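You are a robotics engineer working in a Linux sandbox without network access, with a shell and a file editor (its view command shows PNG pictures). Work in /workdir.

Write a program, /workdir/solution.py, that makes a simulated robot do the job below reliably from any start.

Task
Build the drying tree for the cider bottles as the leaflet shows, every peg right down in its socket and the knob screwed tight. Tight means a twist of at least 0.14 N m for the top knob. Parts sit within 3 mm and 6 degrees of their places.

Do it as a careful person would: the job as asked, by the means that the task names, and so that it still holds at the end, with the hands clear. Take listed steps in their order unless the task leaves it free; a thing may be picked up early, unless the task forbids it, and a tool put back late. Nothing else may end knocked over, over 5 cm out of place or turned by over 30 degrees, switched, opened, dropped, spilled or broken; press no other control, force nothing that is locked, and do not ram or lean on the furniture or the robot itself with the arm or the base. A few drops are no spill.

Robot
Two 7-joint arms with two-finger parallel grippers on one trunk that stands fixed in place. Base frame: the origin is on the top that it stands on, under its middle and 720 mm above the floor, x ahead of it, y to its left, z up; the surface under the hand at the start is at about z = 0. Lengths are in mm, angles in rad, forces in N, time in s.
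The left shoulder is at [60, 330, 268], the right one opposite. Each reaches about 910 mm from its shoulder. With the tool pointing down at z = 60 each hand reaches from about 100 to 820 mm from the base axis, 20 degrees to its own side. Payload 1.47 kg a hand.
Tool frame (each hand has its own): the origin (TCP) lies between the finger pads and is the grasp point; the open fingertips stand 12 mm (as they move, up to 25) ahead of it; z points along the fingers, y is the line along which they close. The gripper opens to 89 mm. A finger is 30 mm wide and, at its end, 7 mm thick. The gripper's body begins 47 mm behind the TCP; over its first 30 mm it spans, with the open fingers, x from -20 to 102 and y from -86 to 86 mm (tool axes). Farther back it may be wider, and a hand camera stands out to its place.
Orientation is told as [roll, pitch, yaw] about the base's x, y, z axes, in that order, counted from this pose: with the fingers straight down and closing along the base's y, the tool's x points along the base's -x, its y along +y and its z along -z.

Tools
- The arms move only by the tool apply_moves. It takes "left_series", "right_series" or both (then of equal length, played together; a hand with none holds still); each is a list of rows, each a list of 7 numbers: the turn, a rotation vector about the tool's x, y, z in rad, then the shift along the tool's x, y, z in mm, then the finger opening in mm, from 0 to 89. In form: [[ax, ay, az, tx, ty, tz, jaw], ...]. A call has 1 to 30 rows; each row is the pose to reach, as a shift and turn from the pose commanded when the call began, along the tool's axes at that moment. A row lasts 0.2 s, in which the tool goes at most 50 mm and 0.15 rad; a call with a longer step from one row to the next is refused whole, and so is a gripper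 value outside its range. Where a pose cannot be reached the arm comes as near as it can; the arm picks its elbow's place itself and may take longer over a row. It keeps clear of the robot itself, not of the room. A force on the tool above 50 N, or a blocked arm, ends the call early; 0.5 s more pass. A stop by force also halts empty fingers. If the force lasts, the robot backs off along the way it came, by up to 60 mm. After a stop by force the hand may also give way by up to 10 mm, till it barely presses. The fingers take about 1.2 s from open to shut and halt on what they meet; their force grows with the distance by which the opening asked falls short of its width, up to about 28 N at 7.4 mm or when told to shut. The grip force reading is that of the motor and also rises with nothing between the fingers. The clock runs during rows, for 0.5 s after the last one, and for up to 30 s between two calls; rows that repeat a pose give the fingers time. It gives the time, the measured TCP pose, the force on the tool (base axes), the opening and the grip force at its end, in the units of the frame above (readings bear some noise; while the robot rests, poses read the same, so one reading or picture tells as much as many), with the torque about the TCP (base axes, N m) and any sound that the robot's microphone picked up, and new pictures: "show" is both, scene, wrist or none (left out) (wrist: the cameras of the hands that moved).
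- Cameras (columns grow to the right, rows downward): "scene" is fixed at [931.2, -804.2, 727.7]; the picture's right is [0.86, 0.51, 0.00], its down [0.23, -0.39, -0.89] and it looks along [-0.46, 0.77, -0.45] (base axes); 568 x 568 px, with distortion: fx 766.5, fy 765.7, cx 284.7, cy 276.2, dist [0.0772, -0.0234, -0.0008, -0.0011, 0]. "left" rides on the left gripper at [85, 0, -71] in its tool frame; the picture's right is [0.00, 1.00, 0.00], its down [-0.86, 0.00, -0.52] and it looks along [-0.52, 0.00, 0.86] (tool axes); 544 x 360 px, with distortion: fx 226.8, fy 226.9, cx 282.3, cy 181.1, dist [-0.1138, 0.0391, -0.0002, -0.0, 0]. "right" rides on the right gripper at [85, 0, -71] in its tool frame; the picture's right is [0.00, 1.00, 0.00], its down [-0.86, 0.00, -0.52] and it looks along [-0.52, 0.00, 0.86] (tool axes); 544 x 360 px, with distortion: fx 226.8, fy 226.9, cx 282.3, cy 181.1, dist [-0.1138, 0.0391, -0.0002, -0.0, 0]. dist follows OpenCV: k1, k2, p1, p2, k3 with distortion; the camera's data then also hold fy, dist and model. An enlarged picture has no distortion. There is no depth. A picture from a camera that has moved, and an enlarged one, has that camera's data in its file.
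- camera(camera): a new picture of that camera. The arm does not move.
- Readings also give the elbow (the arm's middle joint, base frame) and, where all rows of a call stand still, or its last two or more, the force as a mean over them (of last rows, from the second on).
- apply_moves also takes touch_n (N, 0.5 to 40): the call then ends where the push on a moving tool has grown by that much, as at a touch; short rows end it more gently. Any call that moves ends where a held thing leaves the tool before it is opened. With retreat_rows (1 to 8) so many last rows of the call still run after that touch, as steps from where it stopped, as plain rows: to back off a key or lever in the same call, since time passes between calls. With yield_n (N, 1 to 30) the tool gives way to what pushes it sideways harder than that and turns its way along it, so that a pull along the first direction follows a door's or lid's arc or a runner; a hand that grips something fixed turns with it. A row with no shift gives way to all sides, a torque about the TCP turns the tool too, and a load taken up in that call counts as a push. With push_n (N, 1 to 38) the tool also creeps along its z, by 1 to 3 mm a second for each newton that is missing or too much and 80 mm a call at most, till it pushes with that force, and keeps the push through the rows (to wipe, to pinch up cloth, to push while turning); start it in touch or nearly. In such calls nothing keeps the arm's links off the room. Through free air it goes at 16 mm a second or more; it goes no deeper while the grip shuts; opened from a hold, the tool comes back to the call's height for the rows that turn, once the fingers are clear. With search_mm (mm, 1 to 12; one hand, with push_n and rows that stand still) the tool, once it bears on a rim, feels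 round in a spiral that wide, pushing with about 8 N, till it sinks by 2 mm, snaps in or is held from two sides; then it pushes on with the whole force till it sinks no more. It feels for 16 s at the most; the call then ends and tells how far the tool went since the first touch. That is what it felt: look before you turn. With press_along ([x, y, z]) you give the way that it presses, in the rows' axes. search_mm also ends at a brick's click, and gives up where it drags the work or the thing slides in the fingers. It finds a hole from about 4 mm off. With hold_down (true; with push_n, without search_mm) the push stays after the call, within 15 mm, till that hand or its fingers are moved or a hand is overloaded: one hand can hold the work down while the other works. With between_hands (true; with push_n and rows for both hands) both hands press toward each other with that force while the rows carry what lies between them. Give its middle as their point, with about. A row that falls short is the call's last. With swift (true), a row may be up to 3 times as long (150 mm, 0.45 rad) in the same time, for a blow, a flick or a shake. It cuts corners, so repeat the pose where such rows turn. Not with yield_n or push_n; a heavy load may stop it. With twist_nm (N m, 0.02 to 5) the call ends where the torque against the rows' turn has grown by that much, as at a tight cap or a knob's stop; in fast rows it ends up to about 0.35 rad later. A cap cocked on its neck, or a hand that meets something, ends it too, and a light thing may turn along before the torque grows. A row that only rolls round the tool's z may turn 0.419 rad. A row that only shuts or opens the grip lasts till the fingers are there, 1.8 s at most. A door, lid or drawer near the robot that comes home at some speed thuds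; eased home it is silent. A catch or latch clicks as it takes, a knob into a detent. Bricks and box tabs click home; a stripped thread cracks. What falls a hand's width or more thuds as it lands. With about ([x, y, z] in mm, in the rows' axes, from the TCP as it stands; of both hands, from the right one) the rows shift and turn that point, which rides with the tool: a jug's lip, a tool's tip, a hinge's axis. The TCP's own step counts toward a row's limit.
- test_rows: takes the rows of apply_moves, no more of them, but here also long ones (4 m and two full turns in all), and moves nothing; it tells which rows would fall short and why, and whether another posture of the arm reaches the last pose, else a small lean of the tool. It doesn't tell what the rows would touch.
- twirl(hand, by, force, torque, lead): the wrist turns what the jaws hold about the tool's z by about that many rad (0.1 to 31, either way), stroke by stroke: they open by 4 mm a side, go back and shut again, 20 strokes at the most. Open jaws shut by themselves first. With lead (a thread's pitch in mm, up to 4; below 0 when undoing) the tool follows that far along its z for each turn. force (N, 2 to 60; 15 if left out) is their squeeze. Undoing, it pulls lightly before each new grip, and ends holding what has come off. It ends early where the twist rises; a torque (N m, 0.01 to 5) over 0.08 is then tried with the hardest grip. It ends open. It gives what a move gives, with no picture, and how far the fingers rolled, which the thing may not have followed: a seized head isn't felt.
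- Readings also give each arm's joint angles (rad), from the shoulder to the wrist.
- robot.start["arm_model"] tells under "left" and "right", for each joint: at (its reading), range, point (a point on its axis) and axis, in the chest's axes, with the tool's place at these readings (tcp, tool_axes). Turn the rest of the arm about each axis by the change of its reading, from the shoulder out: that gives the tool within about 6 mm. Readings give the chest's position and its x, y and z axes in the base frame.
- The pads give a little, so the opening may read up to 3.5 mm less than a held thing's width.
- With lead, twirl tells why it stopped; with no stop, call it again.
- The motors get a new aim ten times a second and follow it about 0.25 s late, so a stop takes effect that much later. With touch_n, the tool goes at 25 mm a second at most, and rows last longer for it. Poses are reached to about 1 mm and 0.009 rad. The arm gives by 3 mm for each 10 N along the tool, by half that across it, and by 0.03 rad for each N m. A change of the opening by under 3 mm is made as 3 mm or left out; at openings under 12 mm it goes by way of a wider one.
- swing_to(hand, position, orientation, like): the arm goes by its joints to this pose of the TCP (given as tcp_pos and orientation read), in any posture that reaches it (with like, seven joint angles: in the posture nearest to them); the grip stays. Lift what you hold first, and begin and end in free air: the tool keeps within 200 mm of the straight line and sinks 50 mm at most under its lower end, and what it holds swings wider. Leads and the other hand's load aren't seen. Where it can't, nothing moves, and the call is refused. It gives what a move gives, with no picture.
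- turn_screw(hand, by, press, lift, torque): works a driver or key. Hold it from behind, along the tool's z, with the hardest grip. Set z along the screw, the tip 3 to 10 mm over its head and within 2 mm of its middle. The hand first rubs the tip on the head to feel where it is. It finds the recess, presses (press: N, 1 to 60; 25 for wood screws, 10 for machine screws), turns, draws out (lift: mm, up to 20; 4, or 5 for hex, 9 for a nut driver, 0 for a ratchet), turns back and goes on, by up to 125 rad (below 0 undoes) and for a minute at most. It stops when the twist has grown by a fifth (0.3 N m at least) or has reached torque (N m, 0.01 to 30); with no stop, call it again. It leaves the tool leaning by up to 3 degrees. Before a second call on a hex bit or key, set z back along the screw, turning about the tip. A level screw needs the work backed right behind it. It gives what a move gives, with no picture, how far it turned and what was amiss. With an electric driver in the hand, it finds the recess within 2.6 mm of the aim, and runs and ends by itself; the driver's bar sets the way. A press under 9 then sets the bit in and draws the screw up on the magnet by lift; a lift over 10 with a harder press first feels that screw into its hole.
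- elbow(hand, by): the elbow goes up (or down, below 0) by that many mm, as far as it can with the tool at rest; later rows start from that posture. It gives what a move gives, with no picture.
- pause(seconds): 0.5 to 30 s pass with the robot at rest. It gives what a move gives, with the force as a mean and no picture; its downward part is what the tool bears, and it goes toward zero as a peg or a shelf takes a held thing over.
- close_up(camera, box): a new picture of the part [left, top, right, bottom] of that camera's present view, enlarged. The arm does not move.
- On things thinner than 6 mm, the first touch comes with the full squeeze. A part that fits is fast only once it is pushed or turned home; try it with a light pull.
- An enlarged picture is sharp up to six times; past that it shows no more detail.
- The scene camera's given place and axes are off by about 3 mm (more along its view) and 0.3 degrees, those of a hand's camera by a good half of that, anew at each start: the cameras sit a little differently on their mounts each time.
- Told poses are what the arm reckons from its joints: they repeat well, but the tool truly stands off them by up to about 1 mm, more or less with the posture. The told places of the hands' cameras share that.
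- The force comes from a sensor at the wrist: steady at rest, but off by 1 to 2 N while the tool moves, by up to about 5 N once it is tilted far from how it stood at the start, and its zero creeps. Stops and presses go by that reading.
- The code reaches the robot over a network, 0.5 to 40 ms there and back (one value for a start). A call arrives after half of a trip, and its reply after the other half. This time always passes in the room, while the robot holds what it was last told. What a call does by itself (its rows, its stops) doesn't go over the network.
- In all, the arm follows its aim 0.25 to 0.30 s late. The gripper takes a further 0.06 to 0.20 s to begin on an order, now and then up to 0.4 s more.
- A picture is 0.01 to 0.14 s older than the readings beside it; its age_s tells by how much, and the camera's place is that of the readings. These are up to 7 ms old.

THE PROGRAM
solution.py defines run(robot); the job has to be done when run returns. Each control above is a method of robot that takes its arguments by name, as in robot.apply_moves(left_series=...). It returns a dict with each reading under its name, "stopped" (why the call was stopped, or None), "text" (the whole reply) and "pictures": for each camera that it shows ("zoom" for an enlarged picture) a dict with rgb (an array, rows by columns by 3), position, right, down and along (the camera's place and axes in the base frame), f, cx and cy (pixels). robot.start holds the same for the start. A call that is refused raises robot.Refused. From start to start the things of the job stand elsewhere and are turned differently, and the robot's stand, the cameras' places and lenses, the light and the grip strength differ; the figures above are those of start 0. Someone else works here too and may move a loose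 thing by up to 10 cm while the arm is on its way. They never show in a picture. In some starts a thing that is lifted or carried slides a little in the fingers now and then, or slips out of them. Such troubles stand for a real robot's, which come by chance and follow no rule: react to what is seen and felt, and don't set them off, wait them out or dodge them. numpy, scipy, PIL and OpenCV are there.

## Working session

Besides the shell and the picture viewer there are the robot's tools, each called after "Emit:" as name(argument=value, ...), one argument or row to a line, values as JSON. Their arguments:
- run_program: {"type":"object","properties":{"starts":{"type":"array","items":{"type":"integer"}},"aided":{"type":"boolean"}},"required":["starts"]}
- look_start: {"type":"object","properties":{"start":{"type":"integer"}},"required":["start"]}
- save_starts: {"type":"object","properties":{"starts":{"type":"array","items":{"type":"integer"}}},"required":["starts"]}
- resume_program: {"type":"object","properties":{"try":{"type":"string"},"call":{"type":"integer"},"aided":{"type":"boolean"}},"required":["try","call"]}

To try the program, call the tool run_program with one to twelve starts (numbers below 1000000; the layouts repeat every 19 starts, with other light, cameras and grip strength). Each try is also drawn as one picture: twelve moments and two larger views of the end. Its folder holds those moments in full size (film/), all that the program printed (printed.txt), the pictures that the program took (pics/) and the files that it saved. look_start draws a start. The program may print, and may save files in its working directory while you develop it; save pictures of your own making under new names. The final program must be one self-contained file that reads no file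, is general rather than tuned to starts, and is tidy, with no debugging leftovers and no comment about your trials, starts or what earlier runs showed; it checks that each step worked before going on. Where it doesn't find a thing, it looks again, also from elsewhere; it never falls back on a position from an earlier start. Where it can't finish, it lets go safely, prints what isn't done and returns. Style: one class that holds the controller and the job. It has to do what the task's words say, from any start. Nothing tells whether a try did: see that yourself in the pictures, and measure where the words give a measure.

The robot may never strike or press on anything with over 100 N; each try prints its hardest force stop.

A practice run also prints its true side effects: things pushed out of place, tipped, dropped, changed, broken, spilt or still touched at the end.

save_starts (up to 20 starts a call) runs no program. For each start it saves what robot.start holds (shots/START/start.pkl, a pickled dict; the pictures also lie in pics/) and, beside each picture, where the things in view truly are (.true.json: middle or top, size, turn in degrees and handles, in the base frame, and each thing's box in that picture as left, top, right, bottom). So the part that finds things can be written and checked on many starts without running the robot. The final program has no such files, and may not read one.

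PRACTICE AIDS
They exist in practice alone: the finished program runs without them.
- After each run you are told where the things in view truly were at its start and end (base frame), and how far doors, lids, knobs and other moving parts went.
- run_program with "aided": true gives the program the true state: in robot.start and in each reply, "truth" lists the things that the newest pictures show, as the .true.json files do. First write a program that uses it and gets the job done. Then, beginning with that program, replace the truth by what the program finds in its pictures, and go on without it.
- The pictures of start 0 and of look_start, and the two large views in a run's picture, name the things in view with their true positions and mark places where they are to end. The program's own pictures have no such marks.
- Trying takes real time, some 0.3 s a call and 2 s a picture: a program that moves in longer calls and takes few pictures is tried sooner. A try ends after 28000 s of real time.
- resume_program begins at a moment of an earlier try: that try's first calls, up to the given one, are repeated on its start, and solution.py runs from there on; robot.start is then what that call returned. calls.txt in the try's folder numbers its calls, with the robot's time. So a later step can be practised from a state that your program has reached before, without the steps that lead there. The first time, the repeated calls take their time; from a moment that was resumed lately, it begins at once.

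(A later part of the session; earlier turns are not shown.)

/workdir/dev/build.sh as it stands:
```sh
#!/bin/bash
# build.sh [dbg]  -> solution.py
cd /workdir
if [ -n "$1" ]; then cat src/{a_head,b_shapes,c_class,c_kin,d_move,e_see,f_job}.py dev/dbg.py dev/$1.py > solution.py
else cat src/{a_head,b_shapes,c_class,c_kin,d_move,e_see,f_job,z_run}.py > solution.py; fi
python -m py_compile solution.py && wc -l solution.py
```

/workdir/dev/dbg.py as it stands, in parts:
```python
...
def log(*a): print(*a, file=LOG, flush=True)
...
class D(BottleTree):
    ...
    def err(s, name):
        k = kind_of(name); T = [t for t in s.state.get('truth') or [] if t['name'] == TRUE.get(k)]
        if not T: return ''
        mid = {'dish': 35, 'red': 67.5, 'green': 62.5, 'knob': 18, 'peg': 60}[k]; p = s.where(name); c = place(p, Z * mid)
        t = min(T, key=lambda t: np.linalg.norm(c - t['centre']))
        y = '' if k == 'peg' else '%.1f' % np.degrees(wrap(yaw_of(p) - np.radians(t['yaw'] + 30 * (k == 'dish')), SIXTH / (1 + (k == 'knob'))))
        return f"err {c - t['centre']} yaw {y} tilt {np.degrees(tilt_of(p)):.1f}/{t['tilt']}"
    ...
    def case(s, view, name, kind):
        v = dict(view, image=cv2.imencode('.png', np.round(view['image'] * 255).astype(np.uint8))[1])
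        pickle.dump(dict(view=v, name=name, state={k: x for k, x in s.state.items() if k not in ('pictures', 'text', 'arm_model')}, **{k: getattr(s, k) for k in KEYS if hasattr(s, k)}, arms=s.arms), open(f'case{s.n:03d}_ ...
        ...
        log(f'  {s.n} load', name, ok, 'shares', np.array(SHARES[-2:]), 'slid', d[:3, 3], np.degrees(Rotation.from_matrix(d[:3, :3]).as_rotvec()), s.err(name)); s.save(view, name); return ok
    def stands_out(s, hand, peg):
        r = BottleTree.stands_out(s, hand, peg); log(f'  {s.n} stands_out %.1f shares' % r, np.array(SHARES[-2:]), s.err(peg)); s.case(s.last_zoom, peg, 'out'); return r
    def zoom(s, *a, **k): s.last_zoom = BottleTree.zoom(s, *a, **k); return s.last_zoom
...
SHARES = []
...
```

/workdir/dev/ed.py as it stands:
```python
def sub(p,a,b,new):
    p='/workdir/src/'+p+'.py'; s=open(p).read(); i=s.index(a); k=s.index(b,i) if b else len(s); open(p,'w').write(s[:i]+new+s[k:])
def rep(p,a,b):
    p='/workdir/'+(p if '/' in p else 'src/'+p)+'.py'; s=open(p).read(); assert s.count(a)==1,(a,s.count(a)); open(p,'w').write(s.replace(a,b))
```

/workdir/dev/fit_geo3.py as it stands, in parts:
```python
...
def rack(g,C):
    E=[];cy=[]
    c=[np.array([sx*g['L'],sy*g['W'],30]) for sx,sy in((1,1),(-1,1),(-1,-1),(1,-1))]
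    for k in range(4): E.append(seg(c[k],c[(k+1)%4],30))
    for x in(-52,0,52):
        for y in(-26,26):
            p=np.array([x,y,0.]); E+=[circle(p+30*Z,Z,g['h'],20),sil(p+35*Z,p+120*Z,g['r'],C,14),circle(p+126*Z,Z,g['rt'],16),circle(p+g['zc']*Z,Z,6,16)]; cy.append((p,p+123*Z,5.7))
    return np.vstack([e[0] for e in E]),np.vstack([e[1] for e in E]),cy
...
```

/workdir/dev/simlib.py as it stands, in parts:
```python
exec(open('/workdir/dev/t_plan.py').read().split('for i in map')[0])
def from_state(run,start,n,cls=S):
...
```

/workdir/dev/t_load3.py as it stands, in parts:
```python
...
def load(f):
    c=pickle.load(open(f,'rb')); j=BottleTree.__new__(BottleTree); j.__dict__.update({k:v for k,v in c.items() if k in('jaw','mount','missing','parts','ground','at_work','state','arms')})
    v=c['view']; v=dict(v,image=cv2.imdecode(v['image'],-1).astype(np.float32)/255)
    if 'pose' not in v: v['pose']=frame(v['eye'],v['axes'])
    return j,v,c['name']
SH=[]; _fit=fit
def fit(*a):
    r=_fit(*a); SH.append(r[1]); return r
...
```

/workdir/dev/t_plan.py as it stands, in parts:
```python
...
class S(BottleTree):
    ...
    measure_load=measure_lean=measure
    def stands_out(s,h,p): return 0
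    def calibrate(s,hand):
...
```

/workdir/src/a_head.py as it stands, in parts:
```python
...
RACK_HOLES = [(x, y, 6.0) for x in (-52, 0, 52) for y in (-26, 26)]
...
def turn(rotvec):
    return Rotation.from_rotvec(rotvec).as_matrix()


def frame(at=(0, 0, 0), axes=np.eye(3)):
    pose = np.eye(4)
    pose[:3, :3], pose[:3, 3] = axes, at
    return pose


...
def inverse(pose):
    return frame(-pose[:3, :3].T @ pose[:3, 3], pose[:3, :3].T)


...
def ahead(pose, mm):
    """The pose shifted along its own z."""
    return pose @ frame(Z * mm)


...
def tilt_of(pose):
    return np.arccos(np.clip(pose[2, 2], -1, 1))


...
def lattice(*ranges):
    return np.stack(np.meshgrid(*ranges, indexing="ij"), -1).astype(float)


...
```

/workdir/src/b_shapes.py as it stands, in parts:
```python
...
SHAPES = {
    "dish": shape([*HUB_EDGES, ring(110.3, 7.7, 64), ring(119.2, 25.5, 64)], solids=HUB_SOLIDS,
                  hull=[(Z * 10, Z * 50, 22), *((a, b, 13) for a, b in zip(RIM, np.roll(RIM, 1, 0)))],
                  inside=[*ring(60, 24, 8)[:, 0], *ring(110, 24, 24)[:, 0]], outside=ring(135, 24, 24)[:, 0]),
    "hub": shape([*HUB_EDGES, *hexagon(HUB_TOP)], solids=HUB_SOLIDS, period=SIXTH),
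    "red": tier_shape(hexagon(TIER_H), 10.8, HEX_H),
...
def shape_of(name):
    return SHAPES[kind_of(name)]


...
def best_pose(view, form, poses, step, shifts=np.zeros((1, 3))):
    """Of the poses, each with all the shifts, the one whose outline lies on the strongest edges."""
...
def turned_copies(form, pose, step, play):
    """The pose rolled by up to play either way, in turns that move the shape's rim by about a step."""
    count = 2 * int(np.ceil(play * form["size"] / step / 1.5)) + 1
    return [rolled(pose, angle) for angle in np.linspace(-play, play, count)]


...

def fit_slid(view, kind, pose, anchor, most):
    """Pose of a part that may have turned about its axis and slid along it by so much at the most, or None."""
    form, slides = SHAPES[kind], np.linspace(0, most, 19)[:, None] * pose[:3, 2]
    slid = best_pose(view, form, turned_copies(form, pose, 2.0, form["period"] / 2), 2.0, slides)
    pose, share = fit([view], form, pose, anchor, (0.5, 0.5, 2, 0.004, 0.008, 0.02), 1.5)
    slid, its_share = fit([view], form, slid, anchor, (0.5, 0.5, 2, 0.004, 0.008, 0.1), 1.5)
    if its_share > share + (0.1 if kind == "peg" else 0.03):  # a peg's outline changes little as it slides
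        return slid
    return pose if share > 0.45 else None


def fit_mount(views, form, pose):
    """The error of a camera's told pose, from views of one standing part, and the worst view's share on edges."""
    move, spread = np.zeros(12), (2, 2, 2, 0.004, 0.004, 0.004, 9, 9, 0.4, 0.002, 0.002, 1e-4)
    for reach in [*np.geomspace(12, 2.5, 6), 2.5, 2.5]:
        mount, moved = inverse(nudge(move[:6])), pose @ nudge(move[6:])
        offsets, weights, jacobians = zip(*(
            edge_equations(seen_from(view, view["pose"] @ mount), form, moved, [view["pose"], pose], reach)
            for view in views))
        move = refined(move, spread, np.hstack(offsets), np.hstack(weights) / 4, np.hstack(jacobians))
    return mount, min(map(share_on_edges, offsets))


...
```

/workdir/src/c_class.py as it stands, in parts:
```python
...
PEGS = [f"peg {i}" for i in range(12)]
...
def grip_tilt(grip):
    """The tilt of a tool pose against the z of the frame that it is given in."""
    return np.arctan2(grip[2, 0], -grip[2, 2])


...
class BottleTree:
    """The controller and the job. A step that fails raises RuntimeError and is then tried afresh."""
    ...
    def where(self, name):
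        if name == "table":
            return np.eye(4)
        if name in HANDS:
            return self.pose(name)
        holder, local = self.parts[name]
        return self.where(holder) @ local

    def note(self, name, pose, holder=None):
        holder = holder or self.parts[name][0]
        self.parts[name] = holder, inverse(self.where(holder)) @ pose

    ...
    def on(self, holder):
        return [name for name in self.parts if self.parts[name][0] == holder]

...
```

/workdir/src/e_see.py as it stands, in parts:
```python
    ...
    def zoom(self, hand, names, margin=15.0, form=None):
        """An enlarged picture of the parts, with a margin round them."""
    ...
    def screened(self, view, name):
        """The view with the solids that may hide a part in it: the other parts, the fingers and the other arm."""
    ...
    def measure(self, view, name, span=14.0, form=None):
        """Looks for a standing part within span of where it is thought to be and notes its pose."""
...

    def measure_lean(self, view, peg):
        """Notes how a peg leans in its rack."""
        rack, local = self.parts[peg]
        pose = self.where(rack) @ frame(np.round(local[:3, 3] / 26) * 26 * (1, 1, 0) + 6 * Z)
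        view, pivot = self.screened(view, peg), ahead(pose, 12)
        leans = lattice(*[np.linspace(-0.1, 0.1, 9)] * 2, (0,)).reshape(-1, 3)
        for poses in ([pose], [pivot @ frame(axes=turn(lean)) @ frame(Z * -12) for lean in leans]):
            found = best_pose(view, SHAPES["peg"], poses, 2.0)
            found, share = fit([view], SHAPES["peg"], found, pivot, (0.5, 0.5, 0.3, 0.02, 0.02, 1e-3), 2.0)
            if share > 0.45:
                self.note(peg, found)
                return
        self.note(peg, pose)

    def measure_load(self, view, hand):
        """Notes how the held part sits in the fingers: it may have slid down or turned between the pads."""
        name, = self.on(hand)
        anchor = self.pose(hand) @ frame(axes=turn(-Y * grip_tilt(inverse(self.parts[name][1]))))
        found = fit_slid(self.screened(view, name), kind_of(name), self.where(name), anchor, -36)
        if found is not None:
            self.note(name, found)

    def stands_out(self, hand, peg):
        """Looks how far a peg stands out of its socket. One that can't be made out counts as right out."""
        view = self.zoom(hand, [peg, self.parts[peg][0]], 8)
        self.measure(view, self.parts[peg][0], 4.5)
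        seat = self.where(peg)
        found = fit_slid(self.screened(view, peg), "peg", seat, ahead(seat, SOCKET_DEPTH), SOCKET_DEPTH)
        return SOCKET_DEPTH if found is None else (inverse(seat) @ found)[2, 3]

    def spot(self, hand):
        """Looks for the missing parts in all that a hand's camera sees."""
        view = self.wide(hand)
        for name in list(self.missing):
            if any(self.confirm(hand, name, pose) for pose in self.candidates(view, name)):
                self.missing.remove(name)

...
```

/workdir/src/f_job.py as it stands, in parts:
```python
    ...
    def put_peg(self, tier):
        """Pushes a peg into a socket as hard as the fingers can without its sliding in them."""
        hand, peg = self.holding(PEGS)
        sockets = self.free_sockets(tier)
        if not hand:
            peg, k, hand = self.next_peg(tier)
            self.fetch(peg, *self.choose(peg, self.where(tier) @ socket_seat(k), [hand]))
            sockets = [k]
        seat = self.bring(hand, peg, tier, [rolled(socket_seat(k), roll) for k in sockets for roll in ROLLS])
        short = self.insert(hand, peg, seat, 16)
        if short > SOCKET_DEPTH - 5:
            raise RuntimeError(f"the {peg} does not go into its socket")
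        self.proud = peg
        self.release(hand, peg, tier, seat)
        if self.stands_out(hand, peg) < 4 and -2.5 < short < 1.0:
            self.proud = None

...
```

View /workdir/tmp/a.jpg

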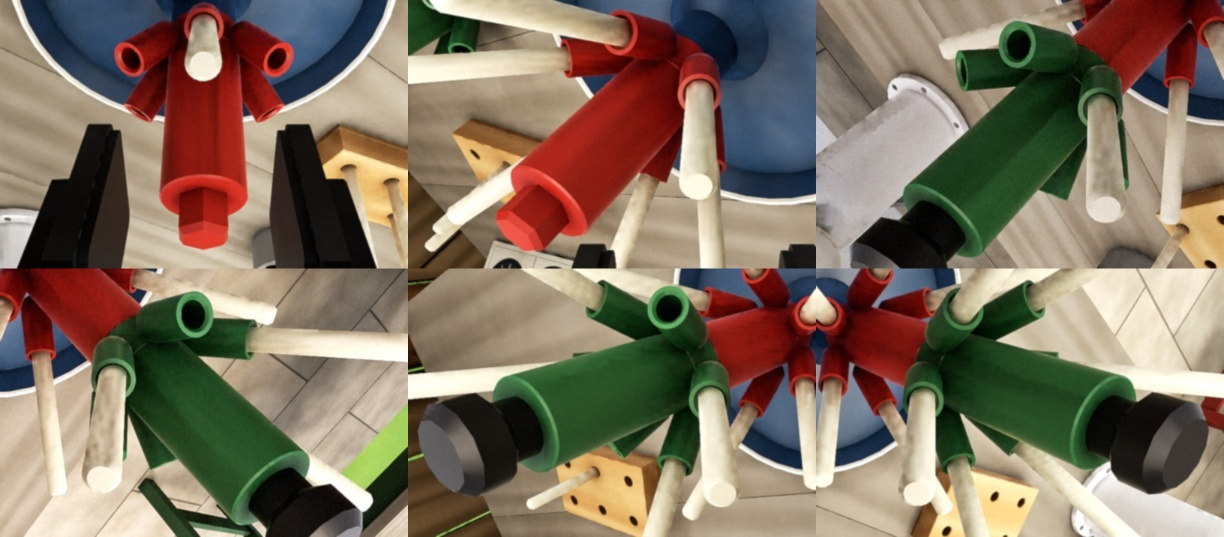

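```bash
cd /workdir && python - <<'E'
exec(open('dev/ed.py').read())
sub('b_shapes','def fit_slid(','def fit_mount(','''def fit_peg(view, pose):
    """Pose of a peg that may lean in its hole, or None if it can't be made out."""
    form, pivot = SHAPES["peg"], ahead(pose, 12)
    leans = lattice(*[np.linspace(-0.1, 0.1, 9)] * 2, (0,)).reshape(-1, 3)
    for poses in ([pose], [pivot @ frame(axes=turn(lean)) @ frame(Z * -12) for lean in leans]):
        guess = best_pose(view, form, poses, 2.0)
        found, share = fit([view], form, guess, ahead(guess, 12), (0.5, 0.5, 0.3, 0.02, 0.02, 1e-3), 2.0)
        if share > 0.45:
            return found
    return None


''')
sub('e_see','    def measure_lean(','    def spot(','''    def measure_lean(self, view, peg):
        """Notes how a peg leans in its rack."""
        pose = self.where(self.parts[peg][0]) @ frame(RACK_HOLES[PEGS.index(peg) % 6])
        found = fit_peg(self.screened(view, peg), pose)
        self.note(peg, pose if found is None else found)

    def measure_load(self, view, hand):
        """Notes how the held part sits in the fingers: it may have slid down or turned between the pads."""
        name, = self.on(hand)
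        form, pose, view = shape_of(name), self.where(name), self.screened(view, name)
        anchor = self.pose(hand) @ frame(axes=turn(-Y * grip_tilt(inverse(self.parts[name][1]))))
        slides = -np.arange(0, 38, 2)[:, None] * pose[:3, 2]
        slid = best_pose(view, form, turned_copies(form, pose, 2.0, form["period"] / 2), 2.0, slides)
        pose, share = fit([view], form, pose, anchor, (0.5, 0.5, 2, 0.004, 0.008, 0.02), 1.5)
        slid, its_share = fit([view], form, slid, anchor, (0.5, 0.5, 2, 0.004, 0.008, 0.1), 1.5)
        if its_share > share + (0.1 if name in PEGS else 0.03):  # a peg's outline changes little as it slides
            self.note(name, slid)
        elif share > 0.45:
            self.note(name, pose)

    def sits(self, hand, peg):
        """Looks whether a peg is in its socket."""
        view = self.zoom(hand, [peg, self.parts[peg][0]], 8)
        self.measure(view, self.parts[peg][0], 4.5)
        return fit_peg(self.screened(view, peg), self.where(peg)) is not None

''')
rep('f_job','if self.stands_out(hand, peg) < 4 and -2.5 < short < 1.0:','if -2.5 < short < 1.0 and self.sits(hand, peg):')
rep('dev/dbg',"""    def stands_out(s, hand, peg):
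        r = BottleTree.stands_out(s, hand, peg); log(f'  {s.n} stands_out %.1f shares' % r, np.array(SHARES[-2:]), s.err(peg)); s.case(s.last_zoom, peg, 'out'); return r""","""    def sits(s, hand, peg):
        r = BottleTree.sits(s, hand, peg); log(f'  {s.n} sits', r, 'share %.2f' % SHARES[-1], s.err(peg))
        if not r: s.case(s.last_zoom, peg, 'out')
        return r""")
rep('dev/t_plan','def stands_out(s,h,p): return 0','def sits(s,h,p): return True')
E
cat > dev/t_out.py <<'E'
exec(open('/workdir/dev/t_load3.py').read().split('rows={}')[0])
R={}
for f in sorted(glob.glob('runs/029*/case*_out.pkl')):
    j,v,n=load(f); v=j.screened(v,n); seat=j.where(n); t=j.parts[n][0]
    r=[]
    for pose in (seat,ahead(seat,-10),ahead(seat,-20)):
        p=fit_peg(v,pose); r+=[SH[-1],np.nan if p is None else np.degrees(tilt_of(p))]
    R.setdefault(t,[]).append(r)
for k,r in R.items(): print(k); print(np.nanpercentile(np.array(r),(0,5,25,50,95,100),axis=0).T)
E
OMP_NUM_THREADS=1 python dev/t_out.py
```

```text
red
[[ 0.54  0.69  0.77  0.79  0.87  0.89]
 [33.44 34.26 34.99 35.25 35.69 35.8 ]
 [ 0.34  0.39  0.51  0.54  0.63  0.7 ]
 [32.39 34.36 34.72 34.93 35.35 35.62]
 [ 0.28  0.4   0.47  0.53  0.63  0.72]
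 [29.27 31.4  34.59 34.83 35.31 39.3 ]]
green
[[ 0.45  0.48  0.69  0.78  0.87  0.89]
 [34.26 35.12 35.6  36.46 37.62 39.5 ]
 [ 0.36  0.39  0.43  0.48  0.61  0.72]
 [33.4  33.68 35.15 35.86 40.63 43.  ]
 [ 0.28  0.33  0.38  0.43  0.61  0.68]
 [28.52 33.97 35.03 35.35 37.26 39.6 ]]
```

```bash
cd /workdir; dev/build.sh full
```

```text
1616 solution.py
```

Emit:
run_program(
  starts=[133,134,135,136,137,144,145,146,149,150,151],
  aided=true,
)

```text
start 133: the program ran to its end; ended at 788 s after 432 calls; force stops 0; side effects: none; picture: runs/030_start133/film.png
truly, at the start (base frame, mm): drip dish middle [292.0, 221.0, 35.0], turned 170.0 degrees; red tier middle [390.0, -150.0, 68.0], turned 82.0 degrees; green tier middle [291.0, 669.0, 63.0], turned -170.0 degrees; bottle peg middle [239.0, -95.0, 66.0], turned 77.0 degrees; bottle peg middle [251.0, -45.0, 66.0], turned 77.0 degrees; bottle peg middle [263.0, 6.0, 66.0], turned 77.0 degrees; bottle peg middle [188.0, -83.0, 66.0], turned 77.0 degrees; bottle peg middle [200.0, -33.0, 66.0], turned 77.0 degrees; bottle peg middle [212.0, 18.0, 66.0], turned 77.0 degrees; bottle peg middle [313.0, 405.0, 66.0], turned 87.0 degrees; bottle peg middle [316.0, 457.0, 66.0], turned 87.0 degrees; bottle peg middle [318.0, 509.0, 66.0], turned 87.0 degrees; bottle peg middle [261.0, 408.0, 66.0], turned 87.0 degrees; bottle peg middle [264.0, 460.0, 66.0], turned 87.0 degrees; bottle peg middle [267.0, 512.0, 66.0], turned 87.0 degrees; top knob middle [440.0, 601.0, 18.0], turned 54.0 degrees
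truly, at the end (base frame, mm): drip dish middle [292.0, 221.0, 35.0], turned 170.0 degrees; red tier middle [292.0, 221.0, 118.0], turned 110.0 degrees; green tier middle [292.0, 221.0, 228.0], turned 141.0 degrees; bottle peg middle [354.0, 244.0, 235.0], turned 161.0 degrees; bottle peg middle [343.0, 179.0, 235.0], turned 104.0 degrees; bottle peg middle [230.0, 198.0, 235.0], turned 128.0 degrees; bottle peg middle [334.0, 271.0, 121.0], turned 165.0 degrees; bottle peg middle [251.0, 171.0, 121.0], turned 48.0 degrees; bottle peg middle [356.0, 210.0, 121.0], turned -174.0 degrees; bottle peg middle [242.0, 262.0, 236.0], turned 75.0 degrees; bottle peg middle [315.0, 160.0, 121.0], turned 20.0 degrees; bottle peg middle [303.0, 285.0, 236.0], turned 81.0 degrees; bottle peg middle [229.0, 231.0, 121.0], turned -123.0 degrees; bottle peg middle [282.0, 157.0, 236.0], turned -10.0 degrees; bottle peg middle [270.0, 281.0, 121.0], turned 75.0 degrees; top knob middle [292.0, 221.0, 298.0], turned -39.0 degrees
Setback: the green is not where it was
Setback: the left arm was stopped (stopped (left hand): the arm was blocked (upper arm on something outside); the commanded pose is now the measured one)
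The tree is built.
calls 432 t 788.0 cpu 77

start 134: the program ran to its end; ended at 843 s after 424 calls; force stops 0; side effects: none; picture: runs/030_start134/film.png
truly, at the start (base frame, mm): drip dish middle [344.0, 94.0, 35.0], turned -132.0 degrees; red tier middle [270.0, -194.0, 68.0], turned -68.0 degrees; green tier middle [581.0, 35.0, 63.0], turned -130.0 degrees; bottle peg middle [91.0, -146.0, 66.0], turned 32.0 degrees; bottle peg middle [135.0, -118.0, 66.0], turned 32.0 degrees; bottle peg middle [179.0, -90.0, 66.0], turned 32.0 degrees; bottle peg middle [63.0, -102.0, 66.0], turned 32.0 degrees; bottle peg middle [107.0, -74.0, 66.0], turned 32.0 degrees; bottle peg middle [151.0, -46.0, 66.0], turned 32.0 degrees; bottle peg middle [510.0, 213.0, 66.0], turned 68.0 degrees; bottle peg middle [529.0, 261.0, 66.0], turned 68.0 degrees; bottle peg middle [549.0, 309.0, 66.0], turned 68.0 degrees; bottle peg middle [462.0, 232.0, 66.0], turned 68.0 degrees; bottle peg middle [481.0, 280.0, 66.0], turned 68.0 degrees; bottle peg middle [501.0, 328.0, 66.0], turned 68.0 degrees; top knob middle [778.0, 249.0, 18.0], turned 18.0 degrees
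truly, at the end (base frame, mm): drip dish middle [344.0, 94.0, 35.0], turned -132.0 degrees; red tier middle [344.0, 94.0, 118.0], turned -14.0 degrees; green tier middle [344.0, 94.0, 228.0], turned -163.0 degrees; bottle peg middle [362.0, 32.0, 121.0], turned 42.0 degrees; bottle peg middle [326.0, 156.0, 121.0], turned 142.0 degrees; bottle peg middle [296.0, 139.0, 235.0], turned 71.0 degrees; bottle peg middle [407.0, 115.0, 235.0], turned 111.0 degrees; bottle peg middle [392.0, 49.0, 235.0], turned 18.0 degrees; bottle peg middle [281.0, 110.0, 121.0], turned 77.0 degrees; bottle peg middle [300.0, 47.0, 121.0], turned -20.0 degrees; bottle peg middle [407.0, 79.0, 121.0], turned 22.0 degrees; bottle peg middle [282.0, 75.0, 236.0], turned 14.0 degrees; bottle peg middle [330.0, 31.0, 236.0], turned 11.0 degrees; bottle peg middle [388.0, 141.0, 121.0], turned 84.0 degrees; bottle peg middle [359.0, 157.0, 236.0], turned 78.0 degrees; top knob middle [344.0, 94.0, 298.0], turned -13.0 degrees
The tree is built.
calls 424 t 843.3 cpu 84

start 135: the program ran to its end; ended at 793 s after 406 calls; force stops 0; side effects: none; picture: runs/030_start135/film.png
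truly, at the start (base frame, mm): drip dish middle [342.0, 107.0, 35.0], turned -144.0 degrees; red tier middle [294.0, -175.0, 68.0], turned -69.0 degrees; green tier middle [653.0, 153.0, 63.0], turned 165.0 degrees; bottle peg middle [150.0, -130.0, 66.0], turned 54.0 degrees; bottle peg middle [180.0, -88.0, 66.0], turned 54.0 degrees; bottle peg middle [211.0, -46.0, 66.0], turned 54.0 degrees; bottle peg middle [108.0, -99.0, 66.0], turned 54.0 degrees; bottle peg middle [138.0, -57.0, 66.0], turned 54.0 degrees; bottle peg middle [169.0, -15.0, 66.0], turned 54.0 degrees; bottle peg middle [523.0, 243.0, 66.0], turned 25.0 degrees; bottle peg middle [570.0, 266.0, 66.0], turned 25.0 degrees; bottle peg middle [617.0, 288.0, 66.0], turned 25.0 degrees; bottle peg middle [501.0, 290.0, 66.0], turned 25.0 degrees; bottle peg middle [548.0, 313.0, 66.0], turned 25.0 degrees; bottle peg middle [595.0, 335.0, 66.0], turned 25.0 degrees; top knob middle [696.0, 367.0, 18.0], turned 76.0 degrees
truly, at the end (base frame, mm): drip dish middle [342.0, 107.0, 35.0], turned -144.0 degrees; red tier middle [341.0, 107.0, 118.0], turned -24.0 degrees; green tier middle [341.0, 107.0, 228.0], turned 126.0 degrees; bottle peg middle [348.0, 43.0, 121.0], turned 60.0 degrees; bottle peg middle [394.0, 144.0, 121.0], turned 126.0 degrees; bottle peg middle [380.0, 54.0, 235.0], turned -9.0 degrees; bottle peg middle [275.0, 101.0, 235.0], turned 69.0 degrees; bottle peg middle [289.0, 69.0, 121.0], turned 36.0 degrees; bottle peg middle [283.0, 134.0, 121.0], turned 66.0 degrees; bottle peg middle [304.0, 160.0, 236.0], turned 10.0 degrees; bottle peg middle [368.0, 166.0, 236.0], turned 32.0 degrees; bottle peg middle [400.0, 80.0, 121.0], turned 11.0 degrees; bottle peg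 middle [406.0, 113.0, 236.0], turned 6.0 degrees; bottle peg middle [336.0, 171.0, 121.0], turned 60.0 degrees; bottle peg middle [314.0, 48.0, 236.0], turned -51.0 degrees; top knob middle [341.0, 107.0, 298.0], turned 156.0 degrees
The tree is built.
calls 406 t 793.3 cpu 83

start 136: the program ran to its end; ended at 912 s after 475 calls; force stops 0; side effects: none; picture: runs/030_start136/film.png
truly, at the start (base frame, mm): drip dish middle [428.0, 40.0, 35.0], turned 134.0 degrees; red tier middle [188.0, -134.0, 68.0], turned 1.0 degrees; green tier middle [638.0, 126.0, 63.0], turned -71.0 degrees; bottle peg middle [127.0, 4.0, 66.0], turned 43.0 degrees; bottle peg middle [166.0, 40.0, 66.0], turned 43.0 degrees; bottle peg middle [204.0, 75.0, 66.0], turned 43.0 degrees; bottle peg middle [92.0, 43.0, 66.0], turned 43.0 degrees; bottle peg middle [130.0, 78.0, 66.0], turned 43.0 degrees; bottle peg middle [169.0, 113.0, 66.0], turned 43.0 degrees; bottle peg middle [552.0, 291.0, 66.0], turned 12.0 degrees; bottle peg middle [603.0, 302.0, 66.0], turned 12.0 degrees; bottle peg middle [654.0, 313.0, 66.0], turned 12.0 degrees; bottle peg middle [541.0, 342.0, 66.0], turned 12.0 degrees; bottle peg middle [592.0, 353.0, 66.0], turned 12.0 degrees; bottle peg middle [643.0, 364.0, 66.0], turned 12.0 degrees; top knob middle [760.0, 230.0, 18.0], turned 32.0 degrees
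truly, at the end (base frame, mm): drip dish middle [428.0, 40.0, 35.0], turned 134.0 degrees; red tier middle [428.0, 40.0, 118.0], turned 72.0 degrees; green tier middle [428.0, 40.0, 228.0], turned -78.0 degrees; bottle peg middle [366.0, 60.0, 235.0], turned 74.0 degrees; bottle peg middle [379.0, -4.0, 235.0], turned 37.0 degrees; bottle peg middle [472.0, -8.0, 121.0], turned -13.0 degrees; bottle peg middle [385.0, 87.0, 121.0], turned 68.0 degrees; bottle peg middle [491.0, 19.0, 235.0], turned 39.0 degrees; bottle peg middle [443.0, -24.0, 235.0], turned -7.0 degrees; bottle peg middle [477.0, 83.0, 236.0], turned -23.0 degrees; bottle peg middle [491.0, 53.0, 121.0], turned 12.0 degrees; bottle peg middle [414.0, 104.0, 236.0], turned 13.0 degrees; bottle peg middle [365.0, 26.0, 121.0], turned -79.0 degrees; bottle peg middle [408.0, -22.0, 121.0], turned -43.0 degrees; bottle peg middle [448.0, 101.0, 121.0], turned 37.0 degrees; top knob middle [428.0, 40.0, 298.0], turned 73.0 degrees
Setback: the dish is not where it was
Setback: the left camera's views of the dish disagree
Setback: the dish is not where it was
Setback: the left camera's views of the dish disagree
Setback: the left camera's views of the dish disagree
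Setback: the left camera's views of the dish disagree
The tree is built.
calls 475 t 912.0 cpu 78

start 137: the program ran to its end; ended at 823 s after 422 calls; force stops 0; side effects: none; picture: runs/030_start137/film.png
truly, at the start (base frame, mm): drip dish middle [411.0, 157.0, 35.0], turned -50.0 degrees; red tier middle [284.0, -91.0, 68.0], turned 155.0 degrees; green tier middle [690.0, 427.0, 63.0], turned -21.0 degrees; bottle peg middle [119.0, 25.0, 66.0], turned 14.0 degrees; bottle peg middle [170.0, 37.0, 66.0], turned 14.0 degrees; bottle peg middle [220.0, 49.0, 66.0], turned 14.0 degrees; bottle peg middle [107.0, 75.0, 66.0], turned 14.0 degrees; bottle peg middle [158.0, 88.0, 66.0], turned 14.0 degrees; bottle peg middle [208.0, 100.0, 66.0], turned 14.0 degrees; bottle peg middle [476.0, 421.0, 66.0], turned 48.0 degrees; bottle peg middle [511.0, 460.0, 66.0], turned 48.0 degrees; bottle peg middle [546.0, 498.0, 66.0], turned 48.0 degrees; bottle peg middle [438.0, 456.0, 66.0], turned 48.0 degrees; bottle peg middle [473.0, 495.0, 66.0], turned 48.0 degrees; bottle peg middle [508.0, 533.0, 66.0], turned 48.0 degrees; top knob middle [663.0, 287.0, 18.0], turned 27.0 degrees
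truly, at the end (base frame, mm): drip dish middle [411.0, 157.0, 35.0], turned -50.0 degrees; red tier middle [411.0, 157.0, 118.0], turned -170.0 degrees; green tier middle [411.0, 157.0, 228.0], turned -79.0 degrees; bottle peg middle [389.0, 96.0, 121.0], turned -21.0 degrees; bottle peg middle [462.0, 200.0, 235.0], turned 123.0 degrees; bottle peg middle [453.0, 108.0, 121.0], turned 40.0 degrees; bottle peg middle [348.0, 147.0, 121.0], turned 46.0 degrees; bottle peg middle [349.0, 180.0, 235.0], turned 7.0 degrees; bottle peg middle [370.0, 206.0, 121.0], turned -14.0 degrees; bottle peg middle [475.0, 168.0, 121.0], turned 10.0 degrees; bottle peg middle [399.0, 221.0, 236.0], turned 37.0 degrees; bottle peg middle [472.0, 136.0, 236.0], turned -55.0 degrees; bottle peg middle [422.0, 94.0, 236.0], turned -16.0 degrees; bottle peg middle [434.0, 218.0, 121.0], turned 34.0 degrees; bottle peg middle [362.0, 116.0, 236.0], turned -62.0 degrees; top knob middle [411.0, 157.0, 298.0], turned 11.0 degrees
The tree is built.
calls 422 t 822.9 cpu 83

start 144: the program ran to its end; ended at 796 s after 416 calls; force stops 0; side effects: none; picture: runs/030_start144/film.png
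truly, at the start (base frame, mm): drip dish middle [394.0, 135.0, 35.0], turned 39.0 degrees; red tier middle [297.0, -168.0, 68.0], turned 93.0 degrees; green tier middle [637.0, 200.0, 63.0], turned -145.0 degrees; bottle peg middle [177.0, -120.0, 66.0], turned 57.0 degrees; bottle peg middle [205.0, -76.0, 66.0], turned 57.0 degrees; bottle peg middle [233.0, -32.0, 66.0], turned 57.0 degrees; bottle peg middle [133.0, -92.0, 66.0], turned 57.0 degrees; bottle peg middle [162.0, -48.0, 66.0], turned 57.0 degrees; bottle peg middle [190.0, -4.0, 66.0], turned 57.0 degrees; bottle peg middle [491.0, 359.0, 66.0], turned 25.0 degrees; bottle peg middle [538.0, 381.0, 66.0], turned 25.0 degrees; bottle peg middle [585.0, 403.0, 66.0], turned 25.0 degrees; bottle peg middle [469.0, 406.0, 66.0], turned 25.0 degrees; bottle peg middle [516.0, 428.0, 66.0], turned 25.0 degrees; bottle peg middle [563.0, 450.0, 66.0], turned 25.0 degrees; top knob middle [715.0, 343.0, 18.0], turned 41.0 degrees
truly, at the end (base frame, mm): drip dish middle [359.0, 223.0, 35.0], turned 39.0 degrees; red tier middle [358.0, 223.0, 118.0], turned 159.0 degrees; green tier middle [358.0, 223.0, 228.0], turned -171.0 degrees; bottle peg middle [318.0, 274.0, 235.0], turned 87.0 degrees; bottle peg middle [335.0, 161.0, 235.0], turned 48.0 degrees; bottle peg middle [308.0, 183.0, 121.0], turned 128.0 degrees; bottle peg middle [399.0, 171.0, 235.0], turned 121.0 degrees; bottle peg middle [298.0, 246.0, 121.0], turned -20.0 degrees; bottle peg middle [293.0, 213.0, 235.0], turned 92.0 degrees; bottle peg middle [409.0, 264.0, 121.0], turned 39.0 degrees; bottle peg middle [382.0, 283.0, 236.0], turned 34.0 degrees; bottle peg middle [419.0, 200.0, 121.0], turned 14.0 degrees; bottle peg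 middle [422.0, 233.0, 236.0], turned 9.0 degrees; bottle peg middle [369.0, 159.0, 121.0], turned -17.0 degrees; bottle peg middle [349.0, 287.0, 121.0], turned 34.0 degrees; top knob middle [358.0, 223.0, 298.0], turned -170.0 degrees
Setback: the dish is not where it was
The tree is built.
calls 416 t 796.0 cpu 87

start 145: the program ran to its end; ended at 179 s after 114 calls; force stops 0; side effects: none; picture: runs/030_start145/film.png
truly, at the start (base frame, mm): drip dish middle [369.0, 67.0, 35.0], turned -34.0 degrees; red tier middle [197.0, -245.0, 68.0], turned 117.0 degrees; green tier middle [639.0, 185.0, 63.0], turned -102.0 degrees; bottle peg middle [152.0, -141.0, 66.0], turned 50.0 degrees; bottle peg middle [185.0, -101.0, 66.0], turned 50.0 degrees; bottle peg middle [219.0, -62.0, 66.0], turned 50.0 degrees; bottle peg middle [112.0, -108.0, 66.0], turned 50.0 degrees; bottle peg middle [145.0, -68.0, 66.0], turned 50.0 degrees; bottle peg middle [179.0, -28.0, 66.0], turned 50.0 degrees; bottle peg middle [440.0, 277.0, 66.0], turned 23.0 degrees; bottle peg middle [488.0, 297.0, 66.0], turned 23.0 degrees; bottle peg middle [536.0, 317.0, 66.0], turned 23.0 degrees; bottle peg middle [420.0, 324.0, 66.0], turned 23.0 degrees; bottle peg middle [468.0, 345.0, 66.0], turned 23.0 degrees; bottle peg middle [516.0, 365.0, 66.0], turned 23.0 degrees; top knob middle [734.0, 329.0, 18.0], turned -87.0 degrees
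truly, at the end (base frame, mm): drip dish middle [369.0, 67.0, 35.0], turned -34.0 degrees; red tier middle [197.0, -245.0, 68.0], turned 117.0 degrees; green tier middle [639.0, 185.0, 63.0], turned -102.0 degrees; bottle peg middle [152.0, -141.0, 66.0], turned 50.0 degrees; bottle peg middle [185.0, -101.0, 66.0], turned 50.0 degrees; bottle peg middle [219.0, -62.0, 66.0], turned 50.0 degrees; bottle peg middle [112.0, -108.0, 66.0], turned 50.0 degrees; bottle peg middle [145.0, -68.0, 66.0], turned 50.0 degrees; bottle peg middle [179.0, -28.0, 66.0], turned 50.0 degrees; bottle peg middle [440.0, 277.0, 66.0], turned 23.0 degrees; bottle peg middle [488.0, 297.0, 66.0], turned 23.0 degrees; bottle peg middle [536.0, 317.0, 66.0], turned 23.0 degrees; bottle peg middle [420.0, 324.0, 66.0], turned 23.0 degrees; bottle peg middle [468.0, 345.0, 66.0], turned 23.0 degrees; bottle peg middle [516.0, 365.0, 66.0], turned 23.0 degrees; top knob middle [734.0, 329.0, 18.0], turned -87.0 degrees
Setback: the left camera's views of the dish disagree
Setback: the left camera's views of the dish disagree
Setback: the left camera's views of the dish disagree
Setback: the left camera's views of the dish disagree
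Setback: the left camera's views of the dish disagree
Setback: the left camera's views of the dish disagree
Setback: the left camera's views of the dish disagree
Setback: the left camera's views of the dish disagree
Not done: finding the parts, the red tier, the red tier's pegs, the green tier, the knob, the green tier's pegs, centring the tiers, parking the hands
calls 114 t 178.9 cpu 11

start 146: the program ran to its end; ended at 800 s after 413 calls; force stops 0; side effects: none; picture: runs/030_start146/film.png
truly, at the start (base frame, mm): drip dish middle [257.0, 291.0, 35.0], turned -90.0 degrees; red tier middle [464.0, 33.0, 68.0], turned 18.0 degrees; green tier middle [483.0, 465.0, 63.0], turned 91.0 degrees; bottle peg middle [258.0, -56.0, 66.0], turned 106.0 degrees; bottle peg middle [244.0, -6.0, 66.0], turned 106.0 degrees; bottle peg middle [230.0, 44.0, 66.0], turned 106.0 degrees; bottle peg middle [208.0, -70.0, 66.0], turned 106.0 degrees; bottle peg middle [194.0, -20.0, 66.0], turned 106.0 degrees; bottle peg middle [180.0, 31.0, 66.0], turned 106.0 degrees; bottle peg middle [249.0, 483.0, 66.0], turned 86.0 degrees; bottle peg middle [252.0, 535.0, 66.0], turned 86.0 degrees; bottle peg middle [256.0, 587.0, 66.0], turned 86.0 degrees; bottle peg middle [197.0, 486.0, 66.0], turned 86.0 degrees; bottle peg middle [201.0, 538.0, 66.0], turned 86.0 degrees; bottle peg middle [204.0, 590.0, 66.0], turned 86.0 degrees; top knob middle [464.0, 570.0, 18.0], turned 101.0 degrees
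truly, at the end (base frame, mm): drip dish middle [257.0, 291.0, 35.0], turned -90.0 degrees; red tier middle [257.0, 291.0, 118.0], turned 30.0 degrees; green tier middle [257.0, 290.0, 228.0], turned 60.0 degrees; bottle peg middle [223.0, 234.0, 235.0], turned 89.0 degrees; bottle peg middle [201.0, 259.0, 121.0], turned 96.0 degrees; bottle peg middle [289.0, 233.0, 235.0], turned 112.0 degrees; bottle peg middle [313.0, 323.0, 121.0], turned 176.0 degrees; bottle peg middle [290.0, 348.0, 235.0], turned -150.0 degrees; bottle peg middle [312.0, 258.0, 121.0], turned 112.0 degrees; bottle peg middle [201.0, 323.0, 121.0], turned 150.0 degrees; bottle peg middle [193.0, 292.0, 236.0], turned -2.0 degrees; bottle peg middle [322.0, 290.0, 236.0], turned 35.0 degrees; bottle peg middle [257.0, 226.0, 121.0], turned -55.0 degrees; bottle peg middle [225.0, 347.0, 236.0], turned 85.0 degrees; bottle peg middle [257.0, 355.0, 121.0], turned 91.0 degrees; top knob middle [257.0, 290.0, 298.0], turned -180.0 degrees
Setback: the right hand did not get through (out of reach)
The tree is built.
calls 413 t 799.5 cpu 85

start 149: the program ran to its end; ended at 116 s after 82 calls; force stops 0; side effects: none; picture: runs/030_start149/film.png
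truly, at the start (base frame, mm): drip dish middle [386.0, 56.0, 35.0], turned 61.0 degrees; red tier middle [190.0, -202.0, 68.0], turned -10.0 degrees; green tier middle [615.0, 214.0, 63.0], turned -55.0 degrees; bottle peg middle [128.0, -109.0, 66.0], turned 47.0 degrees; bottle peg middle [163.0, -71.0, 66.0], turned 47.0 degrees; bottle peg middle [199.0, -33.0, 66.0], turned 47.0 degrees; bottle peg middle [90.0, -73.0, 66.0], turned 47.0 degrees; bottle peg middle [125.0, -35.0, 66.0], turned 47.0 degrees; bottle peg middle [161.0, 3.0, 66.0], turned 47.0 degrees; bottle peg middle [522.0, 327.0, 66.0], turned 67.0 degrees; bottle peg middle [543.0, 375.0, 66.0], turned 67.0 degrees; bottle peg middle [563.0, 423.0, 66.0], turned 67.0 degrees; bottle peg middle [474.0, 348.0, 66.0], turned 67.0 degrees; bottle peg middle [495.0, 395.0, 66.0], turned 67.0 degrees; bottle peg middle [516.0, 443.0, 66.0], turned 67.0 degrees; top knob middle [738.0, 246.0, 18.0], turned 36.0 degrees
truly, at the end (base frame, mm): drip dish middle [386.0, 56.0, 35.0], turned 61.0 degrees; red tier middle [190.0, -202.0, 68.0], turned -10.0 degrees; green tier middle [615.0, 214.0, 63.0], turned -55.0 degrees; bottle peg middle [128.0, -109.0, 66.0], turned 47.0 degrees; bottle peg middle [163.0, -71.0, 66.0], turned 47.0 degrees; bottle peg middle [199.0, -33.0, 66.0], turned 47.0 degrees; bottle peg middle [90.0, -73.0, 66.0], turned 47.0 degrees; bottle peg middle [125.0, -35.0, 66.0], turned 47.0 degrees; bottle peg middle [161.0, 3.0, 66.0], turned 47.0 degrees; bottle peg middle [522.0, 327.0, 66.0], turned 67.0 degrees; bottle peg middle [543.0, 375.0, 66.0], turned 67.0 degrees; bottle peg middle [563.0, 423.0, 66.0], turned 67.0 degrees; bottle peg middle [474.0, 348.0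, 66.0], turned 67.0 degrees; bottle peg middle [495.0, 395.0, 66.0], turned 67.0 degrees; bottle peg middle [516.0, 443.0, 66.0], turned 67.0 degrees; top knob middle [738.0, 246.0, 18.0], turned 36.0 degrees
Setback: the dish is not where it was
Setback: the dish is not where it was
Setback: the dish is not where it was
Setback: the dish is not where it was
Setback: the dish is not where it was
Setback: the dish is not where it was
Setback: the dish is not where it was
Setback: the dish is not where it was
Not done: finding the parts, the red tier, the red tier's pegs, the green tier, the knob, the green tier's pegs, centring the tiers, parking the hands
calls 82 t 116.5 cpu 8

start 150: the program ran to its end; ended at 800 s after 417 calls; force stops 0; side effects: none; picture: runs/030_start150/film.png
truly, at the start (base frame, mm): drip dish middle [376.0, 44.0, 35.0], turned 124.0 degrees; red tier middle [277.0, -251.0, 68.0], turned -43.0 degrees; green tier middle [684.0, 135.0, 63.0], turned -117.0 degrees; bottle peg middle [141.0, -193.0, 66.0], turned 30.0 degrees; bottle peg middle [186.0, -166.0, 66.0], turned 30.0 degrees; bottle peg middle [231.0, -140.0, 66.0], turned 30.0 degrees; bottle peg middle [115.0, -148.0, 66.0], turned 30.0 degrees; bottle peg middle [160.0, -121.0, 66.0], turned 30.0 degrees; bottle peg middle [205.0, -95.0, 66.0], turned 30.0 degrees; bottle peg middle [548.0, 240.0, 66.0], turned 58.0 degrees; bottle peg middle [575.0, 284.0, 66.0], turned 58.0 degrees; bottle peg middle [602.0, 328.0, 66.0], turned 58.0 degrees; bottle peg middle [503.0, 267.0, 66.0], turned 58.0 degrees; bottle peg middle [531.0, 311.0, 66.0], turned 58.0 degrees; bottle peg middle [558.0, 355.0, 66.0], turned 58.0 degrees; top knob middle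 [718.0, 266.0, 18.0], turned 53.0 degrees
truly, at the end (base frame, mm): drip dish middle [376.0, 44.0, 35.0], turned 124.0 degrees; red tier middle [376.0, 44.0, 118.0], turned 4.0 degrees; green tier middle [376.0, 44.0, 228.0], turned -146.0 degrees; bottle peg middle [322.0, 7.0, 235.0], turned -33.0 degrees; bottle peg middle [431.0, 81.0, 235.0], turned 100.0 degrees; bottle peg middle [340.0, 98.0, 121.0], turned 89.0 degrees; bottle peg middle [412.0, -9.0, 121.0], turned 34.0 degrees; bottle peg middle [381.0, -22.0, 235.0], turned -3.0 degrees; bottle peg middle [436.0, 15.0, 235.0], turned -28.0 degrees; bottle peg middle [348.0, -14.0, 121.0], turned -1.0 degrees; bottle peg middle [441.0, 49.0, 121.0], turned 40.0 degrees; bottle peg middle [312.0, 39.0, 121.0], turned -31.0 degrees; bottle peg middle [318.0, 72.0, 236.0], turned 39.0 degrees; bottle peg middle [405.0, 103.0, 121.0], turned 65.0 degrees; bottle peg middle [371.0, 109.0, 236.0], turned 31.0 degrees; top knob middle [376.0, 44.0, 298.0], turned 125.0 degrees
The tree is built.
calls 417 t 800.1 cpu 84

start 151: the program ran to its end; ended at 813 s after 412 calls; force stops 0; side effects: none; picture: runs/030_start151/film.png
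truly, at the start (base frame, mm): drip dish middle [428.0, 28.0, 35.0], turned -11.0 degrees; red tier middle [273.0, -261.0, 68.0], turned 43.0 degrees; green tier middle [654.0, 158.0, 63.0], turned -124.0 degrees; bottle peg middle [106.0, -169.0, 66.0], turned 37.0 degrees; bottle peg middle [147.0, -138.0, 66.0], turned 37.0 degrees; bottle peg middle [189.0, -107.0, 66.0], turned 37.0 degrees; bottle peg middle [75.0, -128.0, 66.0], turned 37.0 degrees; bottle peg middle [116.0, -97.0, 66.0], turned 37.0 degrees; bottle peg middle [158.0, -65.0, 66.0], turned 37.0 degrees; bottle peg middle [471.0, 326.0, 66.0], turned 40.0 degrees; bottle peg middle [510.0, 360.0, 66.0], turned 40.0 degrees; bottle peg middle [550.0, 393.0, 66.0], turned 40.0 degrees; bottle peg middle [437.0, 366.0, 66.0], turned 40.0 degrees; bottle peg middle [477.0, 399.0, 66.0], turned 40.0 degrees; bottle peg middle [516.0, 433.0, 66.0], turned 40.0 degrees; top knob middle [673.0, 349.0, 18.0], turned 73.0 degrees
truly, at the end (base frame, mm): drip dish middle [428.0, 28.0, 35.0], turned -11.0 degrees; red tier middle [428.0, 28.0, 118.0], turned 49.0 degrees; green tier middle [428.0, 28.0, 228.0], turned -162.0 degrees; bottle peg middle [491.0, 16.0, 121.0], turned -177.0 degrees; bottle peg middle [470.0, 76.0, 121.0], turned 139.0 degrees; bottle peg middle [476.0, -17.0, 235.0], turned -7.0 degrees; bottle peg middle [386.0, -21.0, 121.0], turned 84.0 degrees; bottle peg middle [407.0, 89.0, 121.0], turned 124.0 degrees; bottle peg middle [413.0, -37.0, 235.0], turned 2.0 degrees; bottle peg middle [489.0, 47.0, 236.0], turned -18.0 degrees; bottle peg middle [379.0, 72.0, 235.0], turned -9.0 degrees; bottle peg middle [448.0, -33.0, 121.0], turned -70.0 degrees; bottle peg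 middle [441.0, 91.0, 236.0], turned 15.0 degrees; bottle peg middle [365.0, 40.0, 121.0], turned -86.0 degrees; bottle peg middle [366.0, 7.0, 236.0], turned -48.0 degrees; top knob middle [428.0, 28.0, 298.0], turned 138.0 degrees
The tree is built.
calls 412 t 812.6 cpu 84
```

```bash
cd /workdir; for s in 136 145 149; do grep -h 'measure dish' runs/030_start$s/log.txt | head -7 | cut -c1-150; echo; done; grep -h 'measure dish' runs/0{29,30}_*/log.txt | awk '{print $6}' | sort -n | awk '{a[NR]=$1} END{print a[1],a[int(NR*.1)],a[int(NR*.25)],a[int(NR*.5)],a[NR]}'; ls runs/030_start149/v*dish* | head -8 | tr '\n' ' '
```

```text
  2 measure dish True share 0.63 [429.79  47.92  -0.03] yaw -0.0 moved [-0.21  2.92 -0.03] err [ 1.81  7.99 -0.03] yaw 16.0 tilt 0.1/0
  17 measure dish True share 0.95 [430.48  42.37  -5.5 ] yaw -0.0 moved [ 0.69 -5.55 -5.47] err [ 2.52  2.39 -5.5 ] yaw 16.0 tilt 0.1/0
  19 measure dish True share 0.94 [425.41  41.96  -5.49] yaw -0.0 moved [-5.07 -0.42  0.01] err [-2.63  2.03 -5.49] yaw 16.0 tilt 0.1/0
  21 measure dish False share 0.49 [425.41  41.96  -5.49] yaw -0.0 moved [0. 0. 0.] err [-2.63  2.03 -5.49] yaw 16.0 tilt 0.1/0
  24 measure dish True share 0.97 [430.78  39.98  -5.15] yaw -0.0 moved [ 0.78 -0.02 -5.15] err [ 2.81 -0.06 -5.15] yaw 16.0 tilt 0.1/0
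  29 measure dish True share 0.95 [429.13  43.35  -5.17] yaw -0.0 moved [-1.65  3.37 -0.03] err [ 1.17  3.4  -5.17] yaw 16.0 tilt 0.1/0
  31 measure dish True share 0.96 [425.01  40.2   -5.62] yaw -0.0 moved [-4.13 -3.15 -0.45] err [-3.04  0.25 -5.62] yaw 16.0 tilt 0.1/0

  2 measure dish True share 0.96 [369.51  71.57  -1.92] yaw 0.0 moved [-0.49  1.57 -1.92] err [ 0.47  4.58 -1.92] yaw 4.0 tilt 0.1/0
  20 measure dish True share 0.96 [365.23  70.91  -0.89] yaw 0.0 moved [-4.28 -0.66  1.03] err [-3.81  3.89 -0.89] yaw 4.0 tilt 0.1/0
  22 measure dish True share 0.94 [366.52  63.78  -1.44] yaw -0.0 moved [ 1.29 -7.14 -0.56] err [-2.5  -3.24 -1.44] yaw 4.0 tilt 0.0/0
  24 measure dish True share 0.96 [370.42  64.66  -1.36] yaw 0.0 moved [3.9  0.88 0.09] err [ 1.4  -2.37 -1.36] yaw 4.0 tilt 0.1/0
  26 measure dish True share 0.95 [364.7   64.72  -1.34] yaw 0.0 moved [-5.73  0.05  0.02] err [-4.33 -2.33 -1.34] yaw 4.0 tilt 0.1/0
  28 measure dish True share 0.95 [364.8   70.31  -1.12] yaw 0.0 moved [0.11 5.6  0.21] err [-4.25  3.28 -1.12] yaw 4.0 tilt 0.1/0
  32 measure dish True share 0.96 [367.37  71.62  -1.14] yaw 0.0 moved [ 2.57  1.31 -0.01] err [-1.65  4.6  -1.14] yaw 4.0 tilt 0.1/0

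  2 measure dish True share 0.94 [385.31  53.82   6.46] yaw 0.0 moved [0.31 3.82 6.46] err [-0.7  -2.1   6.46] yaw 29.0 tilt 0.1/0
  17 measure dish False share 0.44 [385.31  53.82   6.46] yaw 0.0 moved [0. 0. 0.] err [-0.7  -2.1   6.46] yaw 29.0 tilt 0.1/0
  20 measure dish True share 0.95 [385.45  54.     6.31] yaw -0.0 moved [0.45 4.   6.31] err [-0.58 -2.01  6.31] yaw 29.0 tilt 0.1/0
  23 measure dish True share 0.95 [386.22  53.92   6.23] yaw -0.0 moved [ 0.78 -0.08 -0.08] err [ 0.2  -2.1   6.23] yaw 29.0 tilt 0.1/0
  25 measure dish True share 0.95 [386.69  56.02   6.34] yaw -0.0 moved [0.46 2.1  0.11] err [0.74 0.02 6.34] yaw 29.0 tilt 0.1/0
  27 measure dish False share 0.26 [386.69  56.02   6.34] yaw -0.0 moved [0. 0. 0.] err [0.74 0.02 6.34] yaw 29.0 tilt 0.1/0
  30 measure dish True share 0.96 [385.41  54.26   6.38] yaw -0.0 moved [0.41 4.26 6.38] err [-0.62 -1.73  6.38] yaw 29.0 tilt 0.1/0

0.15 0.72 0.94 0.95 0.97
runs/030_start149/v002_dish.jpg runs/030_start149/v017_dish.jpg runs/030_start149/v020_dish.jpg runs/030_start149/v023_dish.jpg runs/030_start149/v025_dish.jpg runs/030_start149/v027_dish.jpg runs/030_start149/v030_dish.jpg runs/030_start149/v034_dish.jpg 
```

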